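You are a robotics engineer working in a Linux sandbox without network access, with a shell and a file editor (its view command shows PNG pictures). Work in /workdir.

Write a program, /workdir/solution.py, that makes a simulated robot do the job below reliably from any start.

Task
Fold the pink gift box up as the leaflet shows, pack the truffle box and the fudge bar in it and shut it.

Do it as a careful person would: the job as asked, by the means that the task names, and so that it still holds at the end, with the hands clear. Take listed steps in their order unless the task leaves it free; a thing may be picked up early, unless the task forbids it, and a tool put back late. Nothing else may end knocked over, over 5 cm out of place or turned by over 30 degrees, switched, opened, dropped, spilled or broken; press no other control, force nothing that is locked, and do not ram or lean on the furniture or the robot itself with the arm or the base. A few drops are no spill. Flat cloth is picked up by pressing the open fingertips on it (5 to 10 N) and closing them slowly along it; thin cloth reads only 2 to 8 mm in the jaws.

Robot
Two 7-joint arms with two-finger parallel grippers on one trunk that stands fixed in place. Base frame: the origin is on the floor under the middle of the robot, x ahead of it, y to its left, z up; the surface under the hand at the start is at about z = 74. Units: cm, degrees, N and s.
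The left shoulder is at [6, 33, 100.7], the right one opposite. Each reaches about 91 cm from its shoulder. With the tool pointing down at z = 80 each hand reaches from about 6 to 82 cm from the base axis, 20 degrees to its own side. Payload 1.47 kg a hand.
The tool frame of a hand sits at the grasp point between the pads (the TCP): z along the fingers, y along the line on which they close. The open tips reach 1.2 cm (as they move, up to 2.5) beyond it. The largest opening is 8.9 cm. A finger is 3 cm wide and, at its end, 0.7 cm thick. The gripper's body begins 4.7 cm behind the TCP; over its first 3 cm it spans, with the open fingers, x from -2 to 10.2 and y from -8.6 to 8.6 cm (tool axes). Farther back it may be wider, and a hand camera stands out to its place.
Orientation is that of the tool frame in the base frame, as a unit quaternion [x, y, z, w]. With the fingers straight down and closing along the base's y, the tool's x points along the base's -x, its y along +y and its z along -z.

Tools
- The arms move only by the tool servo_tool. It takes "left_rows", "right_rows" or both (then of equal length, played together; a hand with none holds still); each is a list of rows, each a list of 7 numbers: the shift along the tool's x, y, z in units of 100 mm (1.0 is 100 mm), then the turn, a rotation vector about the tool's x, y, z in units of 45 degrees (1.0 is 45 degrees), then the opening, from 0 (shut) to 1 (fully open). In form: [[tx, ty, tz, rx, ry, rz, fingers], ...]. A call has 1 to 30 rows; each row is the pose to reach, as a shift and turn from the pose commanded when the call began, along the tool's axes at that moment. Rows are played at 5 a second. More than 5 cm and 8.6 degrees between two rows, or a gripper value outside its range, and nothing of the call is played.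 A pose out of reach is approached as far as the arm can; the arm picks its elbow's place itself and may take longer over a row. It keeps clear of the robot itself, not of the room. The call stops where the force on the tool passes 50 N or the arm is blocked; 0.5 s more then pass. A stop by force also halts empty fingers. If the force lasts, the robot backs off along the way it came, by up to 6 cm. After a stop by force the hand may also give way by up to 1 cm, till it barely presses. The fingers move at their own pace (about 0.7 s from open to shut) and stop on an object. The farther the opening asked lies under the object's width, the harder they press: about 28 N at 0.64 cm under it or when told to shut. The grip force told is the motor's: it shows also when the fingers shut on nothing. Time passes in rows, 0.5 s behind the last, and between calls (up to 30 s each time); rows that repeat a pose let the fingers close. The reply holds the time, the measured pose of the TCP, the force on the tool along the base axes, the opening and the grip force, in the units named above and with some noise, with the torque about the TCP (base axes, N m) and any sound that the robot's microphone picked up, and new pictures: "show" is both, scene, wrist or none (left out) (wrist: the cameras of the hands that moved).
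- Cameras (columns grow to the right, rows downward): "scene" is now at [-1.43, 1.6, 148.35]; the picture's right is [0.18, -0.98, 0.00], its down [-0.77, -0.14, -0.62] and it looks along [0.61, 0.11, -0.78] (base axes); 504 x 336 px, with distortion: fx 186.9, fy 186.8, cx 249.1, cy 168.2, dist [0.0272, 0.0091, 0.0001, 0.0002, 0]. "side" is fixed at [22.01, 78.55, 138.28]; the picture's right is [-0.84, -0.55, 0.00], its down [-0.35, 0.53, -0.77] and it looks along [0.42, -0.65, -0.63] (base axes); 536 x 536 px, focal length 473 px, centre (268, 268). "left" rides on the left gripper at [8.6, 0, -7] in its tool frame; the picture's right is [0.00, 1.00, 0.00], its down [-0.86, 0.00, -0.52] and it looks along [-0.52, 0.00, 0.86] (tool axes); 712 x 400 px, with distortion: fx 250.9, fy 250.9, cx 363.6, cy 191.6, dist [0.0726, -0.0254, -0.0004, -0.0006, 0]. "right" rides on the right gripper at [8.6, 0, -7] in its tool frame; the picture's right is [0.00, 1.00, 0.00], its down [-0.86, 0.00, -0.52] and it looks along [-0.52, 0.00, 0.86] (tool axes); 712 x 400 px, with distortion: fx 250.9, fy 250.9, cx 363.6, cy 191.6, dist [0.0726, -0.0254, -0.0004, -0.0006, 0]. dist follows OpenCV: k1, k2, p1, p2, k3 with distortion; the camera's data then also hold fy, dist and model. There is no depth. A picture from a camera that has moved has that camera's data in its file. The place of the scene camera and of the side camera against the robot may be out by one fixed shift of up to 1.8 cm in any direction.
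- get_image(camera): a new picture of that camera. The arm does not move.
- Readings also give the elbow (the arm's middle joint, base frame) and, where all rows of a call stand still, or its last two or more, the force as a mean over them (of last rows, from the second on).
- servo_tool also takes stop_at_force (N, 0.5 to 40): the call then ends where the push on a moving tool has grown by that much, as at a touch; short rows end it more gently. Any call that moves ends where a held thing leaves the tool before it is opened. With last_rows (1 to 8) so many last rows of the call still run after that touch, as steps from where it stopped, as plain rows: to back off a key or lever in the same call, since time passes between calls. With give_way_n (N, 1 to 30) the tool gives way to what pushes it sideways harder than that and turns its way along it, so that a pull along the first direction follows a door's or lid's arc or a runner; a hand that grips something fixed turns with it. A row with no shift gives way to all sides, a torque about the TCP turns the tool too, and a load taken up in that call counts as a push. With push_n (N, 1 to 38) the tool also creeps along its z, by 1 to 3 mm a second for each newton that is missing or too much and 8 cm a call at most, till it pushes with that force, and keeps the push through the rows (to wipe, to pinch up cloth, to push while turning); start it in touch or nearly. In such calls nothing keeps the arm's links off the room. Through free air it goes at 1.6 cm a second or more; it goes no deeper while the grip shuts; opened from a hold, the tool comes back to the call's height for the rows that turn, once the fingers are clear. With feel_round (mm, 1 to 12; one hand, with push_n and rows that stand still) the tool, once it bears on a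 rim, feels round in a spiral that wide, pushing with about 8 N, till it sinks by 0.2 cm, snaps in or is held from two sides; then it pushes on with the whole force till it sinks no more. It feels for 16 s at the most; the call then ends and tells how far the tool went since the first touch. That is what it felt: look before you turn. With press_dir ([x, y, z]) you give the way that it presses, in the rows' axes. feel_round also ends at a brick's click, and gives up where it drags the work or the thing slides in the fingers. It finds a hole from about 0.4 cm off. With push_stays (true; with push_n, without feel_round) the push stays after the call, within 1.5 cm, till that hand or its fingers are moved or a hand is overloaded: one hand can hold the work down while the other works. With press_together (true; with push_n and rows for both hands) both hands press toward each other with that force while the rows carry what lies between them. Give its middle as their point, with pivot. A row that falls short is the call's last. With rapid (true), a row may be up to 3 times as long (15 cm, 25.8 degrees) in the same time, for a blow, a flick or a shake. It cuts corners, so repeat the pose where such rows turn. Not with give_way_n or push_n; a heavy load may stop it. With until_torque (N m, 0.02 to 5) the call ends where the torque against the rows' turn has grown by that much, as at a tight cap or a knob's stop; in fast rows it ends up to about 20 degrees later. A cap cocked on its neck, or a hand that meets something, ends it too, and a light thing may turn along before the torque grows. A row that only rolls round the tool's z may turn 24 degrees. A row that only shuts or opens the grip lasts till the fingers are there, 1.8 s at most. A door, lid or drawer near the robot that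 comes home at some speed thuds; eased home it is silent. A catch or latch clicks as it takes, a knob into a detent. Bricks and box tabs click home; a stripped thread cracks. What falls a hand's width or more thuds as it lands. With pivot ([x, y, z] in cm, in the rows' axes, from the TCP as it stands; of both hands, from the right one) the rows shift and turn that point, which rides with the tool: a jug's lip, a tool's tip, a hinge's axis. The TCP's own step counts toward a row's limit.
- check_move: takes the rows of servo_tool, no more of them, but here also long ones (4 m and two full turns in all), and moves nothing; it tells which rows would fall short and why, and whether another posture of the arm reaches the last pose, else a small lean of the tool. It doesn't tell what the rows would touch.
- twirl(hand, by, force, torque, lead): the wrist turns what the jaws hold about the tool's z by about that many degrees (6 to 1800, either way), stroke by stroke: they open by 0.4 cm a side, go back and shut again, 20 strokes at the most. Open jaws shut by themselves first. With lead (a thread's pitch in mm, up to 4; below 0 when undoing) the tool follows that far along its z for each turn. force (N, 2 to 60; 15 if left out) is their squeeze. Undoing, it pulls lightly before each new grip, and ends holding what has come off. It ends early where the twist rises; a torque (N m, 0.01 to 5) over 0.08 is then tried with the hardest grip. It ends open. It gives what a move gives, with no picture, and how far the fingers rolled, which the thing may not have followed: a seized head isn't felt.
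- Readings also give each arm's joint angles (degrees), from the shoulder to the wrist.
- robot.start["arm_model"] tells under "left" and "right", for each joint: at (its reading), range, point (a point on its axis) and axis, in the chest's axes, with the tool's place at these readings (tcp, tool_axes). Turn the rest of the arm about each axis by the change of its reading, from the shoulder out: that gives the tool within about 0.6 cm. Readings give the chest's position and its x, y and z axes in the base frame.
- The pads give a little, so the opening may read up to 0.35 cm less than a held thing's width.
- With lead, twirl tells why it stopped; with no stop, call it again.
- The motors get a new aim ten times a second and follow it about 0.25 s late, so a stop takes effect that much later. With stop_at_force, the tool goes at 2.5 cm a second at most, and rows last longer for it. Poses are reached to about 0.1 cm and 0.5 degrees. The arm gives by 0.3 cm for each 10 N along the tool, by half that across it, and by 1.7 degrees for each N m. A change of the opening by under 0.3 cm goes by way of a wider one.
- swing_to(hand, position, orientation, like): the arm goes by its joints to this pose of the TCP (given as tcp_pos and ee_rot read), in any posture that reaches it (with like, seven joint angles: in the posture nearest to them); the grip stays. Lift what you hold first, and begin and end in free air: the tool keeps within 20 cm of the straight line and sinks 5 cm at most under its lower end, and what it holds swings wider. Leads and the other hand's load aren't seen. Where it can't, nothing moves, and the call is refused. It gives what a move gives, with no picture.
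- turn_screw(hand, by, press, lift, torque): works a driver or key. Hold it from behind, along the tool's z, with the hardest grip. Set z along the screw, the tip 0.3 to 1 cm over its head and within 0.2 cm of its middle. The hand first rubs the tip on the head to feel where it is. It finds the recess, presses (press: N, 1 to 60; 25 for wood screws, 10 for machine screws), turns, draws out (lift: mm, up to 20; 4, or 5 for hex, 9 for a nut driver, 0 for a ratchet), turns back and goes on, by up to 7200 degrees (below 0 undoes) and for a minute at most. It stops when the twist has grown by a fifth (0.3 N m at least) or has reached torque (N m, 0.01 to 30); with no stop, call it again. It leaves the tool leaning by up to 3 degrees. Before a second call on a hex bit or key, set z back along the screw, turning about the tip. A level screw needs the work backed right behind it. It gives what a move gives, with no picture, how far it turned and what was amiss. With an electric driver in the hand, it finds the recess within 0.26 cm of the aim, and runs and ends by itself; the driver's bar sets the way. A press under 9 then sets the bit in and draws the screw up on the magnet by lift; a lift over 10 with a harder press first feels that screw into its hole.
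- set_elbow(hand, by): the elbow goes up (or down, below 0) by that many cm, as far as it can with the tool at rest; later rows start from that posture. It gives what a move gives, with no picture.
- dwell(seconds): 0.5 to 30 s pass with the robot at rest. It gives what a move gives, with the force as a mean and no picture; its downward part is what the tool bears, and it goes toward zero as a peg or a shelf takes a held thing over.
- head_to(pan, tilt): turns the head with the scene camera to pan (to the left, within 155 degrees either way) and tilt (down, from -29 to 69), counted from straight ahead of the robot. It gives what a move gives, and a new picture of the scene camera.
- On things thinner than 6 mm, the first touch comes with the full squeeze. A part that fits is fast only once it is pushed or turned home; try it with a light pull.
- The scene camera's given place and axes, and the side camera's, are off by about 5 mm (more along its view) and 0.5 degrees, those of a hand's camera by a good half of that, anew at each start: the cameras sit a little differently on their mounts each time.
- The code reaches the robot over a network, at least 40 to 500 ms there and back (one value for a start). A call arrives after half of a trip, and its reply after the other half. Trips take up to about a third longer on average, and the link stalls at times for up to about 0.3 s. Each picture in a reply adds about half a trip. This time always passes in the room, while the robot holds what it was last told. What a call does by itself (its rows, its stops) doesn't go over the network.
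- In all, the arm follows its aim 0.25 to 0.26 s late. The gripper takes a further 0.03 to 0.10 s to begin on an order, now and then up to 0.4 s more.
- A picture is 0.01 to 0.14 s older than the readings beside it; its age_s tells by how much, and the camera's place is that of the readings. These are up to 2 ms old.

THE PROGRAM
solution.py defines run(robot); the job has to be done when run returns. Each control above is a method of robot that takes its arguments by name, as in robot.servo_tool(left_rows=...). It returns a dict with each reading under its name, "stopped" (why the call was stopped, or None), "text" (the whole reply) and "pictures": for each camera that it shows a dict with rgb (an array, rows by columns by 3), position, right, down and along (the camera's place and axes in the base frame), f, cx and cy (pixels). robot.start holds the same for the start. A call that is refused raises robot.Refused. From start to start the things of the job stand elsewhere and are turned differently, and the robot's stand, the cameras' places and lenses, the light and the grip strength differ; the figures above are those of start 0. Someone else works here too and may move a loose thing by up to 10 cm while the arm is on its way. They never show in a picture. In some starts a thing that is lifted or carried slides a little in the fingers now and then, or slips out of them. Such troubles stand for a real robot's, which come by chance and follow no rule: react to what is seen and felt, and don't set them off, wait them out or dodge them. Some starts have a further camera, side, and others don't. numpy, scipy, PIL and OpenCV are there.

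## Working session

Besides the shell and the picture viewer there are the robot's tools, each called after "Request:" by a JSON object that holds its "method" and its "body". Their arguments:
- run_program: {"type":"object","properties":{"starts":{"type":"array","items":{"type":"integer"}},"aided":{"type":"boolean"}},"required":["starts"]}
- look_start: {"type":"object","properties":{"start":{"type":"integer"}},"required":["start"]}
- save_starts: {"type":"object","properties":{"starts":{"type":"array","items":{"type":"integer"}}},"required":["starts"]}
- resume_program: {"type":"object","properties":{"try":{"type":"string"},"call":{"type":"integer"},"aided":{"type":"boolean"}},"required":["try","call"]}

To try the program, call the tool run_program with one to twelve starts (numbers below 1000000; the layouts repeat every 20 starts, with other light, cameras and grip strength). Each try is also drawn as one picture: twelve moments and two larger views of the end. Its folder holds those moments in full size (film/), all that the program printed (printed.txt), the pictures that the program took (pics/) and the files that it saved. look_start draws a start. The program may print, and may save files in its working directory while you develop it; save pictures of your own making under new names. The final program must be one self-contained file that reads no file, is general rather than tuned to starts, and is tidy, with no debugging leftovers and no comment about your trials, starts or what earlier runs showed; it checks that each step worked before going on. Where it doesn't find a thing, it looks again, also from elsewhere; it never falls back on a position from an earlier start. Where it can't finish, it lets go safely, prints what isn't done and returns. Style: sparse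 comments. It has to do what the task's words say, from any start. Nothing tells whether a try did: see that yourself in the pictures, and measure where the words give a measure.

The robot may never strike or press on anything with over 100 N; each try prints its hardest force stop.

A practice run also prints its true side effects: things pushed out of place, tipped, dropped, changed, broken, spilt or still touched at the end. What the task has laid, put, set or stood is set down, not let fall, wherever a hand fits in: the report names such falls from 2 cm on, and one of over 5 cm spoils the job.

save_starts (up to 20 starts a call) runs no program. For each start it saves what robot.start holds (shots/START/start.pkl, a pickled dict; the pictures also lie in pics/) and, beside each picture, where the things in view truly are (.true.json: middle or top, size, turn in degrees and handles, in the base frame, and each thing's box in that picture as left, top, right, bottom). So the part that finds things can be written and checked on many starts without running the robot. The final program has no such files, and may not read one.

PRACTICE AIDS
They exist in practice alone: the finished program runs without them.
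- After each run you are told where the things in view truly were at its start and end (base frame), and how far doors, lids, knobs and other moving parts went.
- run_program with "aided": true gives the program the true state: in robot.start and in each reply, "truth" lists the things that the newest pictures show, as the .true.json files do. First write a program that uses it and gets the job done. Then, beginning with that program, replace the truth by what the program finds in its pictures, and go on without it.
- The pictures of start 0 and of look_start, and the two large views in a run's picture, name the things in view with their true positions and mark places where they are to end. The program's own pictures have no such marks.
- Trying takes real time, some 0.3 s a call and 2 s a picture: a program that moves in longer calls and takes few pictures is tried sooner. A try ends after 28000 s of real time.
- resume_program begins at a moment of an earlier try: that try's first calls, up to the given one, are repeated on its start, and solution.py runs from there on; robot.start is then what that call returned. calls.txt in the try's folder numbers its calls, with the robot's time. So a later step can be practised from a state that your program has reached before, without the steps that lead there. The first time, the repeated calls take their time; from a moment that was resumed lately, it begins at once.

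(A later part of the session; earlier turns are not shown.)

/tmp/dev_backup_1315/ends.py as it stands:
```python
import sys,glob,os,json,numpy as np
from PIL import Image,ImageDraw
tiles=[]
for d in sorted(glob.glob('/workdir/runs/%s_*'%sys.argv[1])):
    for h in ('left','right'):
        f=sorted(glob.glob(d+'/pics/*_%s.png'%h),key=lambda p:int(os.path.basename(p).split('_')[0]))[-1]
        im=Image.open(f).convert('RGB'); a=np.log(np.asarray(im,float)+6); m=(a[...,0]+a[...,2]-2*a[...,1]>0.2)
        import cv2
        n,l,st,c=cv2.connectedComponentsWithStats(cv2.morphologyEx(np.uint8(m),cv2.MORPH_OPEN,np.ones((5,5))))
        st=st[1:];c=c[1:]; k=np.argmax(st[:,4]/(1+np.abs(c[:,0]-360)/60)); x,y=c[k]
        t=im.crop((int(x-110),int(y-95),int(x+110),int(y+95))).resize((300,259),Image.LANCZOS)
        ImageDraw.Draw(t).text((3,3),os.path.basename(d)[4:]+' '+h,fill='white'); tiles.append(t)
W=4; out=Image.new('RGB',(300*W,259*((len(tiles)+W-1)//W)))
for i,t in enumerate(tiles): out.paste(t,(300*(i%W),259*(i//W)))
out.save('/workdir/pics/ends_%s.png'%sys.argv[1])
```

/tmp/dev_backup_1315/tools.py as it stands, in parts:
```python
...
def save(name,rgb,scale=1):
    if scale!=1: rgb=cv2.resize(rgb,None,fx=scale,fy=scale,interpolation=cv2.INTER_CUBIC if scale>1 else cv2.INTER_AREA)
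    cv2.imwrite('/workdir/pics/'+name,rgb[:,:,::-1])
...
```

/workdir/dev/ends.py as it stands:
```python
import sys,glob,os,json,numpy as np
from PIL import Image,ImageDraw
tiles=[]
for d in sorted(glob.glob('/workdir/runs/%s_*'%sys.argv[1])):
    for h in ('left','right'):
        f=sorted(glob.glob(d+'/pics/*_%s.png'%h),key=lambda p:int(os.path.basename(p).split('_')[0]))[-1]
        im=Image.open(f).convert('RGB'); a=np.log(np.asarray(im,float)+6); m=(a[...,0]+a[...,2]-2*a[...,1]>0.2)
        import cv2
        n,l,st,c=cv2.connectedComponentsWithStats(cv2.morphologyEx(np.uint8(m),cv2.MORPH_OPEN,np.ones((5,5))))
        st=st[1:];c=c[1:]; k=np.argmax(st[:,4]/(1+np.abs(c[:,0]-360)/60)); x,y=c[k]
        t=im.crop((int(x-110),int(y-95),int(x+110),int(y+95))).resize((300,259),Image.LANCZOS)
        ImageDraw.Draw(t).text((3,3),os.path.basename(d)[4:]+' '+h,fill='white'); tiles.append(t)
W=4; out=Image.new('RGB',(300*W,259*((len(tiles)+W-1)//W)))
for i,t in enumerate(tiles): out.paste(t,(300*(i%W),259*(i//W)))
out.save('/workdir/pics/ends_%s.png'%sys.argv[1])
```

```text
truly, parts that move: pink gift box left front ear turns from 90 (shut) to 0 (open) degrees: -0 at the start, -60.1 to 166.3 on the way, 89.6 at the end; pink gift box left outer wall turns from 90 (shut) to 0 (open) degrees: 0 at the start, -1.4 to 90.4 on the way, 89.6 at the end; pink gift box left wall top turns from 90 (shut) to 0 (open) degrees: 0 at the start, -0.3 to 91.1 on the way, 79.7 at the end; pink gift box left inner wall turns from 90 (shut) to 0 (open) degrees: 0 at the start, 0 to 110.3 on the way, 99.5 at the end; pink gift box front wall turns from 90 (shut) to 0 (open) degrees: 0 at the start, 0 to 156 on the way, 86 at the end; pink gift box right inner wall turns from 90 (shut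) to 0 (open) degrees: 0 at the start, 0 to 109.8 on the way, 95.9 at the end; pink gift box left back ear turns from 90 (shut) to 0 (open) degrees: 0 at the start, -2.5 to 138.6 on the way, 89.6 at the end; pink gift box right wall top turns from 90 (shut) to 0 (open) degrees: 0 at the start, 0 to 98.5 on the way, 83.4 at the end
The box is folded, packed and shut.

start 164: the program ran to its end; ended at 740 s after 356 calls; force stops 0; side effects: none; picture: runs/079_start164/film.png
truly, at the start (base frame, cm): pink gift box middle [52.1, 18.2, 74.1], turned -63.0 degrees; truffle box middle [64.8, -26.9, 76.1], turned -4.0 degrees; pink gift box inside top [52.4, 18.4, 74.3], turned -63.0 degrees; fudge bar middle [65.0, -15.9, 76.1], turned 3.0 degrees; pink gift box front wall middle [43.3, 13.8, 74.1], turned to 0.0 degrees (shut 90.0, open 0.0); pink gift box left front ear middle [37.4, 26.0, 74.1], turned to -0.0 degrees (shut 90.0, open 0.0); pink gift box left outer wall middle [45.8, 30.7, 74.1], turned to 0.0 degrees (shut 90.0, open 0.0); pink gift box right front ear middle [49.5, 1.8, 74.1], turned to -0.0 degrees (shut 90.0, open 0.0); marble slab middle [64.9, -21.4, 74.6], turned -1.0 degrees; pink gift box left wall top middle [44.3, 33.9, 74.1], turned to 0.0 degrees (shut 90.0, open 0.0); pink gift box back wall middle [60.9, 22.6, 74.1], turned to -0.0 degrees (shut 90.0, open 0.0); pink gift box left inner wall middle [42.7, 36.9, 74.1], turned to 0.0 degrees (shut 90.0, open 0.0); pink gift box right outer wall middle [58.3, 5.7, 74.1], turned to 0.0 degrees (shut 90.0, open 0.0); pink gift box right inner wall middle [61.4, -0.5, 74.1], turned to 0.0 degrees (shut 90.0, open 0.0); pink gift box left back ear middle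 [54.7, 34.6, 74.1], turned to 0.0 degrees (shut 90.0, open 0.0); pink gift box right wall top middle [59.9, 2.6, 74.1], turned to 0.0 degrees (shut 90.0, open 0.0)
truly, at the end (base frame, cm): pink gift box middle [51.4, 13.7, 74.1], turned -74.0 degrees; truffle box middle [50.4, 17.0, 75.2], turned 16.0 degrees; pink gift box inside top [51.8, 13.9, 74.3], turned -74.0 degrees; fudge bar middle [52.3, 10.8, 75.2], turned 16.0 degrees; pink gift box left wall top middle [48.6, 23.9, 80.5], turned to 80.1 degrees (shut 90.0, open 0.0); pink gift box right wall top middle [54.2, 3.6, 80.4], turned to 92.7 degrees (shut 90.0, open 0.0); pink gift box right front ear middle [50.6, 2.6, 77.3], turned to 89.6 degrees (shut 90.0, open 0.0); pink gift box left outer wall middle [48.5, 24.2, 77.3], turned to 89.6 degrees (shut 90.0, open 0.0); pink gift box left back ear middle [52.0, 24.8, 77.1], turned to 89.6 degrees (shut 90.0, open 0.0); pink gift box left lid wing middle [48.7, 23.1, 77.9], turned to 89.0 degrees (shut 90.0, open 0.0); pink gift box left inner wall middle [48.7, 23.5, 77.5], turned to 99.2 degrees (shut 90.0, open 0.0); pink gift box right outer wall middle [54.3, 3.3, 77.3], turned to 89.6 degrees (shut 90.0, open 0.0); pink gift box left front ear middle [44.9, 22.8, 77.3], turned to 89.6 degrees (shut 90.0, open 0.0); pink gift box right lid wing middle [54.0, 4.3, 77.9], turned to 89.0 degrees (shut 90.0, open 0.0); pink gift box right inner wall middle [54.1, 4.0, 77.3], turned to 86.7 degrees (shut 90.0, open 0.0); pink gift box right back ear middle [57.7, 4.6, 77.1], turned to 89.6 degrees (shut 90.0, open 0.0)
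truly, parts that move: pink gift box front wall turns from 90 (shut) to 0 (open) degrees: 0 at the start, 0 to 157.2 on the way, 87.2 at the end; pink gift box left front ear turns from 90 (shut) to 0 (open) degrees: -0 at the start, -63.9 to 167.8 on the way, 89.6 at the end; pink gift box left outer wall turns from 90 (shut) to 0 (open) degrees: 0 at the start, -1 to 90.5 on the way, 89.6 at the end; pink gift box right front ear turns from 90 (shut) to 0 (open) degrees: -0 at the start, -63.9 to 164 on the way, 89.6 at the end; pink gift box left wall top turns from 90 (shut) to 0 (open) degrees: 0 at the start, -0.3 to 91.8 on the way, 80.1 at the end; pink gift box back wall turns from 90 (shut) to 0 (open) degrees: -0 at the start, -0 to 136.2 on the way, 91.2 at the end; pink gift box left inner wall turns from 90 (shut) to 0 (open) degrees: 0 at the start, 0 to 109.6 on the way, 99.2 at the end; pink gift box right outer wall turns from 90 (shut) to 0 (open) degrees: 0 at the start, 0 to 90.7 on the way, 89.6 at the end
The box is folded, packed and shut.

start 166: the program ran to its end; ended at 793 s after 414 calls; force stops 0; side effects: none; picture: runs/079_start166/film.png
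truly, at the start (base frame, cm): pink gift box middle [63.5, 28.6, 74.1], turned 25.0 degrees; truffle box middle [78.1, -1.0, 76.1], turned 127.0 degrees; pink gift box inside top [63.3, 28.9, 74.3], turned 25.0 degrees; fudge bar middle [69.8, -8.2, 76.1], turned 134.0 degrees; pink gift box left back ear middle [47.2, 31.7, 74.1], turned to 0.0 degrees (shut 90.0, open 0.0); pink gift box left lid wing middle [44.3, 41.3, 74.1], turned to 0.0 degrees (shut 90.0, open 0.0); pink gift box left wall top middle [47.6, 21.2, 74.1], turned to 0.0 degrees (shut 90.0, open 0.0); pink gift box left inner wall middle [44.5, 19.8, 74.1], turned to 0.0 degrees (shut 90.0, open 0.0); pink gift box left outer wall middle [50.8, 22.7, 74.1], turned to 0.0 degrees (shut 90.0, open 0.0); pink gift box back wall middle [59.4, 37.5, 74.1], turned to -0.0 degrees (shut 90.0, open 0.0); pink gift box lid middle [55.3, 46.2, 74.1], turned to 0.0 degrees (shut 90.0, open 0.0); pink gift box left front ear middle [55.3, 14.1, 74.1], turned to -0.0 degrees (shut 90.0, open 0.0); pink gift box tuck flap middle [51.4, 54.6, 74.1], turned to -0.0 degrees (shut 90.0, open 0.0); pink gift box front wall middle [67.6, 19.7, 74.1], turned to 0.0 degrees (shut 90.0, open 0.0); pink gift box right lid wing middle [66.2, 51.4, 74.1], turned to 0.0 degrees (shut 90.0, open 0.0); pink gift box right back ear middle [71.7, 43.0, 74.1], turned to 0.0 degrees (shut 90.0, open 0.0)
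truly, at the end (base frame, cm): pink gift box middle [51.4, 13.1, 74.1], turned -74.0 degrees; truffle box middle [50.7, 16.1, 75.2], turned -165.0 degrees; pink gift box inside top [51.8, 13.2, 74.3], turned -74.0 degrees; fudge bar middle [52.6, 10.3, 75.2], turned -164.0 degrees; pink gift box left wall top middle [48.6, 23.2, 80.5], turned to 79.4 degrees (shut 90.0, open 0.0); pink gift box right wall top middle [54.3, 2.9, 80.5], turned to 82.5 degrees (shut 90.0, open 0.0); pink gift box right front ear middle [50.6, 1.9, 77.3], turned to 89.6 degrees (shut 90.0, open 0.0); pink gift box left outer wall middle [48.5, 23.5, 77.3], turned to 89.6 degrees (shut 90.0, open 0.0); pink gift box left back ear middle [52.1, 24.2, 77.1], turned to 89.6 degrees (shut 90.0, open 0.0); pink gift box left lid wing middle [48.8, 22.4, 77.9], turned to 89.0 degrees (shut 90.0, open 0.0); pink gift box left inner wall middle [48.7, 22.8, 77.5], turned to 99.8 degrees (shut 90.0, open 0.0); pink gift box right outer wall middle [54.4, 2.6, 77.3], turned to 89.6 degrees (shut 90.0, open 0.0); pink gift box right lid wing middle [54.0, 3.7, 77.9], turned to 89.0 degrees (shut 90.0, open 0.0); pink gift box right inner wall middle [54.2, 3.3, 77.4], turned to 96.8 degrees (shut 90.0, open 0.0); pink gift box left front ear middle [44.9, 22.2, 77.3], turned to 89.6 degrees (shut 90.0, open 0.0); pink gift box right back ear middle [57.7, 3.9, 77.1], turned to 89.6 degrees (shut 90.0, open 0.0)
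truly, parts that move: pink gift box left back ear turns from 90 (shut) to 0 (open) degrees: 0 at the start, -2.1 to 136.6 on the way, 89.6 at the end; pink gift box left lid wing turns from 90 (shut) to 0 (open) degrees: 0 at the start, -0.1 to 89.1 on the way, 89 at the end; pink gift box left wall top turns from 90 (shut) to 0 (open) degrees: 0 at the start, -0.3 to 91 on the way, 79.4 at the end; pink gift box left inner wall turns from 90 (shut) to 0 (open) degrees: 0 at the start, 0 to 110.3 on the way, 99.8 at the end; pink gift box left outer wall turns from 90 (shut) to 0 (open) degrees: 0 at the start, -1.5 to 90.4 on the way, 89.6 at the end; pink gift box back wall turns from 90 (shut) to 0 (open) degrees: -0 at the start, -0 to 136.3 on the way, 91.2 at the end; pink gift box lid turns from 90 (shut) to 0 (open) degrees: 0 at the start, -0.4 to 90.9 on the way, 90.9 at the end; pink gift box left front ear turns from 90 (shut) to 0 (open) degrees: -0 at the start, -62.6 to 166.4 on the way, 89.6 at the end
The box is folded, packed and shut.

start 168: the program ran to its end; ended at 770 s after 398 calls; force stops 0; side effects: none; picture: runs/079_start168/film.png
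truly, at the start (base frame, cm): pink gift box middle [43.6, 17.1, 74.1], turned -126.0 degrees; truffle box middle [53.4, -16.3, 76.1], turned 90.0 degrees; pink gift box inside top [43.9, 16.9, 74.3], turned -126.0 degrees; fudge bar middle [42.4, -16.9, 76.1], turned 96.0 degrees; pink gift box left outer wall middle [51.9, 28.4, 74.1], turned to 0.0 degrees (shut 90.0, open 0.0); pink gift box left front ear middle [43.8, 33.7, 74.1], turned to -0.0 degrees (shut 90.0, open 0.0); pink gift box front wall middle [35.7, 22.9, 74.1], turned to 0.0 degrees (shut 90.0, open 0.0); pink gift box left wall top middle [54.0, 31.2, 74.1], turned to 0.0 degrees (shut 90.0, open 0.0); pink gift box left inner wall middle [56.0, 34.0, 74.1], turned to 0.0 degrees (shut 90.0, open 0.0); pink gift box left back ear middle [59.4, 22.3, 74.1], turned to 0.0 degrees (shut 90.0, open 0.0); pink gift box back wall middle [51.5, 11.3, 74.1], turned to -0.0 degrees (shut 90.0, open 0.0); pink gift box right front ear middle [27.8, 12.0, 74.1], turned to -0.0 degrees (shut 90.0, open 0.0); pink gift box right outer wall middle [35.3, 5.9, 74.1], turned to 0.0 degrees (shut 90.0, open 0.0); pink gift box left lid wing middle [66.5, 15.2, 74.1], turned to 0.0 degrees (shut 90.0, open 0.0); pink gift box lid middle [59.3, 5.6, 74.1], turned to 0.0 degrees (shut 90.0, open 0.0); pink gift box right back ear middle [43.4, 0.5, 74.1], turned to 0.0 degrees (shut 90.0, open 0.0)
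truly, at the end (base frame, cm): pink gift box middle [51.1, 12.9, 74.1], turned -75.0 degrees; truffle box middle [50.4, 16.0, 75.2], turned -165.0 degrees; pink gift box inside top [51.5, 13.0, 74.3], turned -75.0 degrees; fudge bar middle [52.1, 10.0, 75.2], turned -165.0 degrees; marble slab middle [47.9, -16.6, 74.6], turned 93.0 degrees; pink gift box left wall top middle [48.4, 23.1, 80.5], turned to 79.8 degrees (shut 90.0, open 0.0); pink gift box right wall top middle [53.8, 2.7, 80.5], turned to 82.5 degrees (shut 90.0, open 0.0); pink gift box right front ear middle [50.1, 1.8, 77.3], turned to 89.6 degrees (shut 90.0, open 0.0); pink gift box left outer wall middle [48.3, 23.4, 77.3], turned to 89.6 degrees (shut 90.0, open 0.0); pink gift box left back ear middle [51.9, 24.0, 77.1], turned to 89.6 degrees (shut 90.0, open 0.0); pink gift box left lid wing middle [48.6, 22.3, 77.9], turned to 89.0 degrees (shut 90.0, open 0.0); pink gift box left inner wall middle [48.5, 22.7, 77.5], turned to 99.5 degrees (shut 90.0, open 0.0); pink gift box right outer wall middle [53.8, 2.4, 77.3], turned to 89.6 degrees (shut 90.0, open 0.0); pink gift box right lid wing middle [53.5, 3.5, 77.9], turned to 89.0 degrees (shut 90.0, open 0.0); pink gift box left front ear middle [44.8, 22.1, 77.3], turned to 89.6 degrees (shut 90.0, open 0.0); pink gift box right inner wall middle [53.7, 3.1, 77.4], turned to 96.8 degrees (shut 90.0, open 0.0)
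truly, parts that move: pink gift box left outer wall turns from 90 (shut) to 0 (open) degrees: 0 at the start, -0.2 to 90.4 on the way, 89.6 at the end; pink gift box left front ear turns from 90 (shut) to 0 (open) degrees: -0 at the start, -70.4 to 161 on the way, 89.6 at the end; pink gift box front wall turns from 90 (shut) to 0 (open) degrees: 0 at the start, -0.3 to 158.7 on the way, 87.3 at the end; pink gift box left wall top turns from 90 (shut) to 0 (open) degrees: 0 at the start, -0.3 to 91.5 on the way, 79.8 at the end; pink gift box left inner wall turns from 90 (shut) to 0 (open) degrees: 0 at the start, 0 to 108.9 on the way, 99.5 at the end; pink gift box left back ear turns from 90 (shut) to 0 (open) degrees: 0 at the start, -1.5 to 136.4 on the way, 89.6 at the end; pink gift box back wall turns from 90 (shut) to 0 (open) degrees: -0 at the start, -0 to 135.6 on the way, 91.2 at the end; pink gift box right front ear turns from 90 (shut) to 0 (open) degrees: -0 at the start, -70.4 to 166.1 on the way, 89.6 at the end
The box is folded, packed and shut.

start 172: the program ran to its end; ended at 734 s after 344 calls; force stops 0; side effects: none; picture: runs/079_start172/film.png
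truly, at the start (base frame, cm): pink gift box middle [43.0, 17.3, 74.1], turned 8.0 degrees; truffle box middle [41.6, -28.4, 76.1], turned 84.0 degrees; pink gift box inside top [42.9, 17.7, 74.3], turned 8.0 degrees; fudge bar middle [30.6, -27.8, 76.1], turned 90.0 degrees; pink gift box right outer wall middle [56.8, 19.2, 74.1], turned to 0.0 degrees (shut 90.0, open 0.0); pink gift box right back ear middle [55.0, 28.8, 74.1], turned to 0.0 degrees (shut 90.0, open 0.0); pink gift box back wall middle [41.6, 27.1, 74.1], turned to -0.0 degrees (shut 90.0, open 0.0); pink gift box right wall top middle [60.3, 19.7, 74.1], turned to 0.0 degrees (shut 90.0, open 0.0); pink gift box right front ear middle [57.6, 9.6, 74.1], turned to -0.0 degrees (shut 90.0, open 0.0); pink gift box front wall middle [44.3, 7.6, 74.1], turned to 0.0 degrees (shut 90.0, open 0.0); pink gift box right inner wall middle [63.7, 20.2, 74.1], turned to 0.0 degrees (shut 90.0, open 0.0); pink gift box right lid wing middle [52.2, 38.4, 74.1], turned to 0.0 degrees (shut 90.0, open 0.0); pink gift box lid middle [40.3, 36.6, 74.1], turned to 0.0 degrees (shut 90.0, open 0.0); pink gift box left outer wall middle [29.1, 15.4, 74.1], turned to 0.0 degrees (shut 90.0, open 0.0); pink gift box left back ear middle [28.3, 25.1, 74.1], turned to 0.0 degrees (shut 90.0, open 0.0); marble slab middle [36.1, -28.1, 74.6], turned 87.0 degrees
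truly, at the end (base frame, cm): pink gift box middle [51.2, 13.3, 74.1], turned -73.0 degrees; truffle box middle [50.2, 16.5, 75.2], turned -163.0 degrees; pink gift box inside top [51.6, 13.4, 74.3], turned -73.0 degrees; fudge bar middle [52.1, 10.4, 75.2], turned -163.0 degrees; pink gift box left wall top middle [48.2, 23.4, 80.4], turned to 92.1 degrees (shut 90.0, open 0.0); pink gift box right wall top middle [54.2, 3.2, 80.4], turned to 92.4 degrees (shut 90.0, open 0.0); pink gift box right front ear middle [50.5, 2.1, 77.3], turned to 89.6 degrees (shut 90.0, open 0.0); pink gift box left outer wall middle [48.1, 23.7, 77.3], turned to 89.6 degrees (shut 90.0, open 0.0); pink gift box left back ear middle [51.6, 24.4, 77.1], turned to 89.6 degrees (shut 90.0, open 0.0); pink gift box left lid wing middle [48.3, 22.6, 77.9], turned to 89.0 degrees (shut 90.0, open 0.0); pink gift box left inner wall middle [48.3, 23.0, 77.3], turned to 87.2 degrees (shut 90.0, open 0.0); pink gift box right outer wall middle [54.3, 2.9, 77.3], turned to 89.6 degrees (shut 90.0, open 0.0); pink gift box right lid wing middle [53.9, 3.9, 77.9], turned to 88.9 degrees (shut 90.0, open 0.0); pink gift box left front ear middle [44.5, 22.3, 77.3], turned to 89.6 degrees (shut 90.0, open 0.0); pink gift box right inner wall middle [54.1, 3.6, 77.3], turned to 87.1 degrees (shut 90.0, open 0.0); pink gift box right back ear middle [57.6, 4.3, 77.1], turned to 89.6 degrees (shut 90.0, open 0.0)
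truly, parts that move: pink gift box right outer wall turns from 90 (shut) to 0 (open) degrees: 0 at the start, 0 to 90.8 on the way, 89.6 at the end; pink gift box right back ear turns from 90 (shut) to 0 (open) degrees: 0 at the start, -2.2 to 135 on the way, 89.6 at the end; pink gift box back wall turns from 90 (shut) to 0 (open) degrees: -0 at the start, -0 to 136.4 on the way, 91.2 at the end; pink gift box right wall top turns from 90 (shut) to 0 (open) degrees: 0 at the start, 0 to 98.7 on the way, 92.4 at the end; pink gift box right front ear turns from 90 (shut) to 0 (open) degrees: -0 at the start, -69.2 to 165.1 on the way, 89.6 at the end; pink gift box front wall turns from 90 (shut) to 0 (open) degrees: 0 at the start, 0 to 158.7 on the way, 87.3 at the end; pink gift box right inner wall turns from 90 (shut) to 0 (open) degrees: 0 at the start, 0 to 109.4 on the way, 87.1 at the end; pink gift box right lid wing turns from 90 (shut) to 0 (open) degrees: 0 at the start, 0 to 89 on the way, 88.9 at the end
The box is folded, packed and shut.

start 175: the program ran to its end; ended at 716 s after 348 calls; force stops 0; side effects: none; picture: runs/079_start175/film.png
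truly, at the start (base frame, cm): pink gift box middle [47.9, 7.0, 74.1], turned -73.0 degrees; truffle box middle [63.1, -40.0, 76.1], turned 32.0 degrees; pink gift box inside top [48.2, 7.1, 74.3], turned -73.0 degrees; fudge bar middle [56.7, -31.0, 76.1], turned 39.0 degrees; pink gift box front wall middle [38.5, 4.2, 74.1], turned to 0.0 degrees (shut 90.0, open 0.0); pink gift box left front ear middle [34.7, 17.2, 74.1], turned to -0.0 degrees (shut 90.0, open 0.0); pink gift box right front ear middle [42.4, -8.7, 74.1], turned to -0.0 degrees (shut 90.0, open 0.0); pink gift box left outer wall middle [43.8, 20.4, 74.1], turned to 0.0 degrees (shut 90.0, open 0.0); pink gift box right inner wall middle [53.8, -13.0, 74.1], turned to 0.0 degrees (shut 90.0, open 0.0); pink gift box right wall top middle [52.9, -9.7, 74.1], turned to 0.0 degrees (shut 90.0, open 0.0); pink gift box left wall top middle [42.8, 23.8, 74.1], turned to 0.0 degrees (shut 90.0, open 0.0); pink gift box right outer wall middle [51.9, -6.4, 74.1], turned to 0.0 degrees (shut 90.0, open 0.0); pink gift box back wall middle [57.3, 9.8, 74.1], turned to -0.0 degrees (shut 90.0, open 0.0); pink gift box left inner wall middle [41.9, 27.1, 74.1], turned to 0.0 degrees (shut 90.0, open 0.0); pink gift box left back ear middle [53.3, 22.7, 74.1], turned to 0.0 degrees (shut 90.0, open 0.0); marble slab middle [59.9, -35.5, 74.6], turned 36.0 degrees
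truly, at the end (base frame, cm): pink gift box middle [51.2, 13.3, 74.1], turned -74.0 degrees; truffle box middle [50.8, 16.5, 75.2], turned 17.0 degrees; pink gift box inside top [51.6, 13.4, 74.3], turned -74.0 degrees; fudge bar middle [52.5, 10.3, 75.2], turned -163.0 degrees; pink gift box left wall top middle [48.3, 23.4, 80.5], turned to 80.3 degrees (shut 90.0, open 0.0); pink gift box right wall top middle [54.2, 3.2, 80.5], turned to 81.6 degrees (shut 90.0, open 0.0); pink gift box left outer wall middle [48.2, 23.7, 77.3], turned to 89.6 degrees (shut 90.0, open 0.0); pink gift box right front ear middle [50.5, 2.2, 77.3], turned to 89.6 degrees (shut 90.0, open 0.0); pink gift box left back ear middle [51.8, 24.4, 77.1], turned to 89.6 degrees (shut 90.0, open 0.0); pink gift box left lid wing middle [48.5, 22.7, 77.9], turned to 89.0 degrees (shut 90.0, open 0.0); pink gift box left inner wall middle [48.4, 23.1, 77.5], turned to 98.9 degrees (shut 90.0, open 0.0); pink gift box left front ear middle [44.7, 22.4, 77.3], turned to 89.6 degrees (shut 90.0, open 0.0); pink gift box right outer wall middle [54.2, 2.9, 77.3], turned to 89.6 degrees (shut 90.0, open 0.0); pink gift box right lid wing middle [53.9, 4.0, 77.9], turned to 89.0 degrees (shut 90.0, open 0.0); pink gift box right inner wall middle [54.0, 3.6, 77.4], turned to 97.7 degrees (shut 90.0, open 0.0); pink gift box right back ear middle [57.6, 4.2, 77.1], turned to 89.6 degrees (shut 90.0, open 0.0)
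truly, parts that move: pink gift box front wall turns from 90 (shut) to 0 (open) degrees: 0 at the start, 0 to 158.4 on the way, 87.6 at the end; pink gift box left front ear turns from 90 (shut) to 0 (open) degrees: -0 at the start, -68.3 to 169.6 on the way, 89.6 at the end; pink gift box right front ear turns from 90 (shut) to 0 (open) degrees: -0 at the start, -68.3 to 165.7 on the way, 89.6 at the end; pink gift box left outer wall turns from 90 (shut) to 0 (open) degrees: 0 at the start, -0.6 to 90.4 on the way, 89.6 at the end; pink gift box right inner wall turns from 90 (shut) to 0 (open) degrees: 0 at the start, 0 to 108.9 on the way, 97.7 at the end; pink gift box right wall top turns from 90 (shut) to 0 (open) degrees: 0 at the start, 0 to 98.9 on the way, 81.6 at the end; pink gift box left wall top turns from 90 (shut) to 0 (open) degrees: 0 at the start, -0.2 to 91.7 on the way, 80.3 at the end; pink gift box right outer wall turns from 90 (shut) to 0 (open) degrees: 0 at the start, -0.1 to 90.4 on the way, 89.6 at the end
The box is folded, packed and shut.

start 178: the program ran to its end; ended at 778 s after 350 calls; force stops 0; side effects: none; picture: runs/079_start178/film.png
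truly, at the start (base frame, cm): pink gift box middle [54.0, 12.5, 74.1], turned -107.0 degrees; truffle box middle [57.1, -30.4, 76.1], turned 51.0 degrees; pink gift box inside top [54.4, 12.4, 74.3], turned -107.0 degrees; fudge bar middle [48.2, -24.0, 76.1], turned 58.0 degrees; pink gift box front wall middle [44.7, 15.3, 74.1], turned to 0.0 degrees (shut 90.0, open 0.0); pink gift box right front ear middle [40.9, 2.4, 74.1], turned to -0.0 degrees (shut 90.0, open 0.0); pink gift box right outer wall middle [50.0, -0.9, 74.1], turned to 0.0 degrees (shut 90.0, open 0.0); pink gift box right wall top middle [49.0, -4.2, 74.1], turned to 0.0 degrees (shut 90.0, open 0.0); pink gift box left front ear middle [48.7, 28.2, 74.1], turned to -0.0 degrees (shut 90.0, open 0.0); pink gift box back wall middle [63.4, 9.6, 74.1], turned to -0.0 degrees (shut 90.0, open 0.0); pink gift box right inner wall middle [48.0, -7.5, 74.1], turned to 0.0 degrees (shut 90.0, open 0.0); pink gift box left outer wall middle [58.1, 25.9, 74.1], turned to 0.0 degrees (shut 90.0, open 0.0); pink gift box right back ear middle [59.4, -3.2, 74.1], turned to 0.0 degrees (shut 90.0, open 0.0); pink gift box left wall top middle [59.1, 29.2, 74.1], turned to 0.0 degrees (shut 90.0, open 0.0); marble slab middle [52.7, -27.2, 74.6], turned 55.0 degrees; pink gift box left back ear middle [67.2, 22.6, 74.1], turned to 0.0 degrees (shut 90.0, open 0.0)
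truly, at the end (base frame, cm): pink gift box middle [51.4, 13.1, 74.1], turned -75.0 degrees; truffle box middle [50.7, 16.5, 75.2], turned -165.0 degrees; pink gift box inside top [51.8, 13.2, 74.3], turned -75.0 degrees; fudge bar middle [52.5, 10.2, 75.2], turned -164.0 degrees; pink gift box left wall top middle [48.7, 23.3, 80.5], turned to 79.6 degrees (shut 90.0, open 0.0); pink gift box right wall top middle [54.2, 2.9, 80.5], turned to 81.6 degrees (shut 90.0, open 0.0); pink gift box right front ear middle [50.5, 2.0, 77.3], turned to 89.6 degrees (shut 90.0, open 0.0); pink gift box left outer wall middle [48.6, 23.6, 77.3], turned to 89.6 degrees (shut 90.0, open 0.0); pink gift box left back ear middle [52.2, 24.2, 77.1], turned to 89.6 degrees (shut 90.0, open 0.0); pink gift box left lid wing middle [48.9, 22.5, 77.9], turned to 89.0 degrees (shut 90.0, open 0.0); pink gift box left inner wall middle [48.8, 22.9, 77.5], turned to 99.6 degrees (shut 90.0, open 0.0); pink gift box right outer wall middle [54.3, 2.6, 77.3], turned to 89.6 degrees (shut 90.0, open 0.0); pink gift box right lid wing middle [53.9, 3.7, 77.9], turned to 89.0 degrees (shut 90.0, open 0.0); pink gift box left front ear middle [45.0, 22.3, 77.3], turned to 89.6 degrees (shut 90.0, open 0.0); pink gift box right inner wall middle [54.1, 3.3, 77.4], turned to 97.7 degrees (shut 90.0, open 0.0); marble slab middle [52.7, -27.2, 74.6], turned 55.0 degrees
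truly, parts that move: pink gift box front wall turns from 90 (shut) to 0 (open) degrees: 0 at the start, 0 to 158.2 on the way, 87.7 at the end; pink gift box right front ear turns from 90 (shut) to 0 (open) degrees: -0 at the start, -68.3 to 165.7 on the way, 89.6 at the end; pink gift box right outer wall turns from 90 (shut) to 0 (open) degrees: 0 at the start, 0 to 90.4 on the way, 89.6 at the end; pink gift box right wall top turns from 90 (shut) to 0 (open) degrees: 0 at the start, 0 to 98.6 on the way, 81.6 at the end; pink gift box left front ear turns from 90 (shut) to 0 (open) degrees: -0 at the start, -68.3 to 167 on the way, 89.6 at the end; pink gift box back wall turns from 90 (shut) to 0 (open) degrees: -0 at the start, -0 to 136.7 on the way, 91.2 at the end; pink gift box right inner wall turns from 90 (shut) to 0 (open) degrees: 0 at the start, 0 to 109.9 on the way, 97.7 at the end; pink gift box left outer wall turns from 90 (shut) to 0 (open) degrees: 0 at the start, -0.9 to 90.5 on the way, 89.6 at the end
The box is folded, packed and shut.

start 179: the program ran to its end; ended at 754 s after 365 calls; force stops 0; side effects: none; picture: runs/079_start179/film.png
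truly, at the start (base frame, cm): pink gift box middle [52.3, 14.4, 74.1], turned -114.0 degrees; truffle box middle [46.0, -23.3, 76.1], turned -86.0 degrees; pink gift box inside top [52.7, 14.3, 74.3], turned -114.0 degrees; fudge bar middle [56.9, -21.9, 76.1], turned -79.0 degrees; pink gift box front wall middle [43.4, 18.3, 74.1], turned to 0.0 degrees (shut 90.0, open 0.0); pink gift box right front ear middle [38.1, 5.9, 74.1], turned to -0.0 degrees (shut 90.0, open 0.0); pink gift box right outer wall middle [46.7, 1.6, 74.1], turned to 0.0 degrees (shut 90.0, open 0.0); pink gift box left front ear middle [48.8, 30.6, 74.1], turned to -0.0 degrees (shut 90.0, open 0.0); marble slab middle [51.5, -22.6, 74.6], turned -83.0 degrees; pink gift box right wall top middle [45.3, -1.6, 74.1], turned to 0.0 degrees (shut 90.0, open 0.0); pink gift box left outer wall middle [57.9, 27.2, 74.1], turned to 0.0 degrees (shut 90.0, open 0.0); pink gift box back wall middle [61.3, 10.5, 74.1], turned to -0.0 degrees (shut 90.0, open 0.0); pink gift box right inner wall middle [43.9, -4.8, 74.1], turned to 0.0 degrees (shut 90.0, open 0.0); pink gift box left wall top middle [59.3, 30.4, 74.1], turned to 0.0 degrees (shut 90.0, open 0.0); pink gift box right back ear middle [55.8, -1.8, 74.1], turned to 0.0 degrees (shut 90.0, open 0.0); pink gift box left back ear middle [66.6, 22.9, 74.1], turned to 0.0 degrees (shut 90.0, open 0.0)
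truly, at the end (base frame, cm): pink gift box middle [51.1, 13.3, 74.1], turned -74.0 degrees; pink gift box inside top [51.5, 13.4, 74.3], turned -74.0 degrees; fudge bar middle [52.1, 10.8, 75.2], turned 17.0 degrees; pink gift box left wall top middle [48.2, 23.4, 80.5], turned to 79.3 degrees (shut 90.0, open 0.0); pink gift box right wall top middle [54.0, 3.1, 80.4], turned to 92.4 degrees (shut 90.0, open 0.0); pink gift box right front ear middle [50.3, 2.1, 77.3], turned to 89.6 degrees (shut 90.0, open 0.0); marble slab middle [51.5, -22.6, 74.6], turned -83.0 degrees; pink gift box left outer wall middle [48.1, 23.7, 77.3], turned to 89.7 degrees (shut 90.0, open 0.0); pink gift box left back ear middle [51.7, 24.3, 77.1], turned to 89.6 degrees (shut 90.0, open 0.0); pink gift box left lid wing middle [48.4, 22.6, 77.9], turned to 89.0 degrees (shut 90.0, open 0.0); pink gift box left inner wall middle [48.3, 23.0, 77.5], turned to 99.9 degrees (shut 90.0, open 0.0); pink gift box right outer wall middle [54.0, 2.8, 77.3], turned to 89.6 degrees (shut 90.0, open 0.0); pink gift box right lid wing middle [53.7, 3.9, 77.9], turned to 89.0 degrees (shut 90.0, open 0.0); pink gift box left front ear middle [44.6, 22.3, 77.3], turned to 89.6 degrees (shut 90.0, open 0.0); pink gift box right inner wall middle [53.9, 3.5, 77.3], turned to 86.9 degrees (shut 90.0, open 0.0); pink gift box right back ear middle [57.4, 4.1, 77.1], turned to 89.6 degrees (shut 90.0, open 0.0)
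truly, parts that move: pink gift box front wall turns from 90 (shut) to 0 (open) degrees: 0 at the start, 0 to 157.9 on the way, 87.3 at the end; pink gift box right front ear turns from 90 (shut) to 0 (open) degrees: -0 at the start, -66.1 to 164.6 on the way, 89.6 at the end; pink gift box right outer wall turns from 90 (shut) to 0 (open) degrees: 0 at the start, 0 to 90.6 on the way, 89.6 at the end; pink gift box left front ear turns from 90 (shut) to 0 (open) degrees: -0 at the start, -66.1 to 164.5 on the way, 89.6 at the end; pink gift box right wall top turns from 90 (shut) to 0 (open) degrees: 0 at the start, 0 to 97.9 on the way, 92.4 at the end; pink gift box left outer wall turns from 90 (shut) to 0 (open) degrees: 0 at the start, -1.5 to 90.4 on the way, 89.7 at the end; pink gift box back wall turns from 90 (shut) to 0 (open) degrees: -0 at the start, -0 to 136.5 on the way, 91.2 at the end; pink gift box right inner wall turns from 90 (shut) to 0 (open) degrees: 0 at the start, 0 to 109.7 on the way, 86.9 at the end
The box is folded, packed and shut.
```

```bash
cd /workdir/dev; python3 ends.py 079; cmp /workdir/solution.py /workdir/backup/solution_079.py && echo same; wc -l /workdir/solution.py; ls /workdir/runs/079_start179 /workdir/runs/079_start179/pics | tail -30
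```

```text
same
1915 /workdir/solution.py
362_left.json
362_left.png
363_right.json
363_right.png
375_left.json
375_left.png
376_right.json
376_right.png
377_left.json
377_left.png
378_right.json
378_right.png
379_scene.json
379_scene.png
381_left.json
381_left.png
382_right.json
382_right.png
395_left.json
395_left.png
396_right.json
396_right.png
398_left.json
398_left.png
399_right.json
399_right.png
413_left.json
413_left.png
414_right.json
414_right.png
```

View /workdir/pics/ends_079.png

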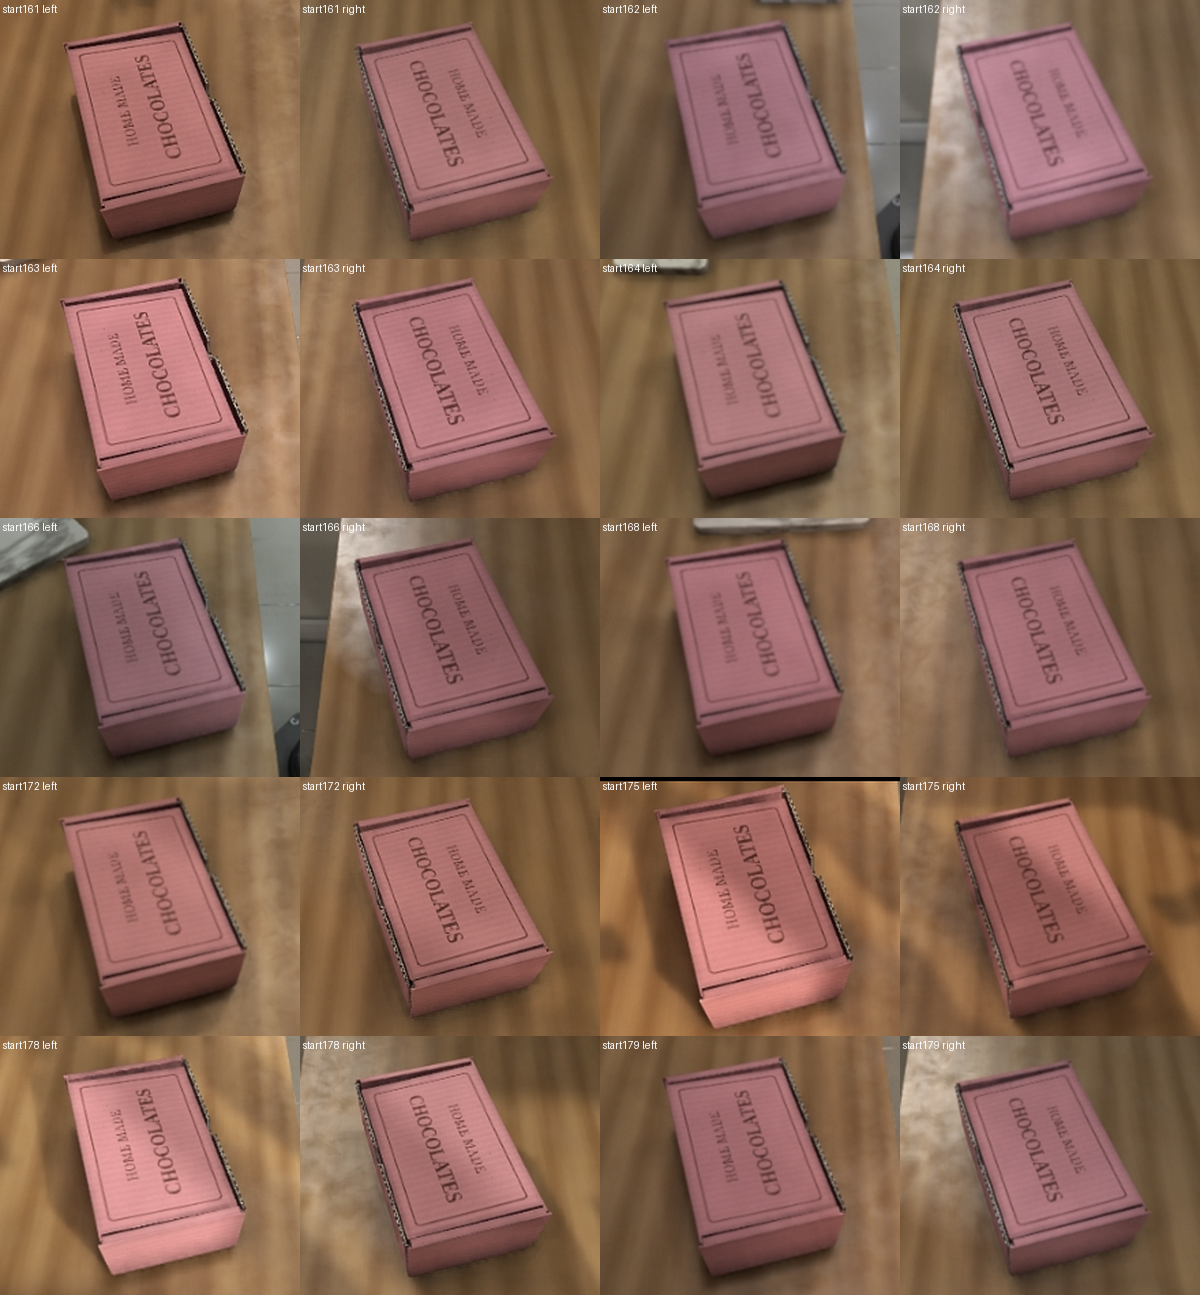

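```bash
cd /workdir/runs/079_start179; ls; cat printed.txt | tail -20; ls film; ls pics/*.png | tr '\n' ' '
```

```text
calls.txt
film
film.png
pics
printed.txt
solution.py
The box is folded, packed and shut.
00_0s.png
01_31s.png
02_63s.png
03_88s.png
04_136s.png
05_192s.png
06_272s.png
07_361s.png
08_499s.png
09_588s.png
10_664s.png
11_754s.png
pics/000_left.png pics/000_right.png pics/000_scene.png pics/000_side.png pics/006_left.png pics/007_right.png pics/010_left.png pics/011_right.png pics/012_scene.png pics/014_left.png pics/015_right.png pics/034_left.png pics/035_scene.png pics/050_left.png pics/051_scene.png pics/057_left.png pics/058_right.png pics/064_left.png pics/065_right.png pics/075_left.png pics/076_right.png pics/087_left.png pics/088_right.png pics/091_left.png pics/092_right.png pics/102_left.png pics/103_right.png pics/105_left.png pics/106_right.png pics/125_left.png pics/126_right.png pics/135_left.png pics/136_right.png pics/138_left.png pics/139_right.png pics/150_left.png pics/151_right.png pics/153_left.png pics/154_right.png pics/162_right.png pics/171_right.png pics/175_left.png pics/176_right.png pics/184_left.png pics/190_left.png pics/194_left.png pics/195_right.png pics/200_left.png pics/201_right.png pics/207_left.png pics/213_left.png pics/214_right.png pics/219_left.png pics/220_right.png pics/221_scene.png pics/229_right.png pics/235_left.png pics/236_right.png pics/244_left.png pics/245_right.png pics/265_left.png pics/266_right.png pics/275_left.png pics/276_right.png pics/296_left.png pics/297_right.png pics/299_right.png pics/304_right.png pics/306_right.png pics/312_right.png pics/316_right.png pics/317_right.png pics/321_left.png pics/322_right.png pics/325_right.png pics/330_right.png pics/332_right.png pics/337_right.png pics/342_right.png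 pics/343_right.png pics/348_left.png pics/349_right.png pics/356_left.png pics/357_right.png pics/362_left.png pics/363_right.png pics/375_left.png pics/376_right.png pics/377_left.png pics/378_right.png pics/379_scene.png pics/381_left.png pics/382_right.png pics/395_left.png pics/396_right.png pics/398_left.png pics/399_right.png pics/413_left.png pics/414_right.png 
```

```bash
cd /workdir/runs/079_start179/pics; python3 -c "
from PIL import Image
n=['317_right','322_right','343_right','348_left','349_right','356_left']
W=Image.new('RGB',(712*2,400*3))
for i,k in enumerate(n):
    W.paste(Image.open(k+'.png').convert('RGB'),((i%2)*712,(i//2)*400))
W.save('/workdir/pics/chk179.png')
"
```

```text
(no output)
```

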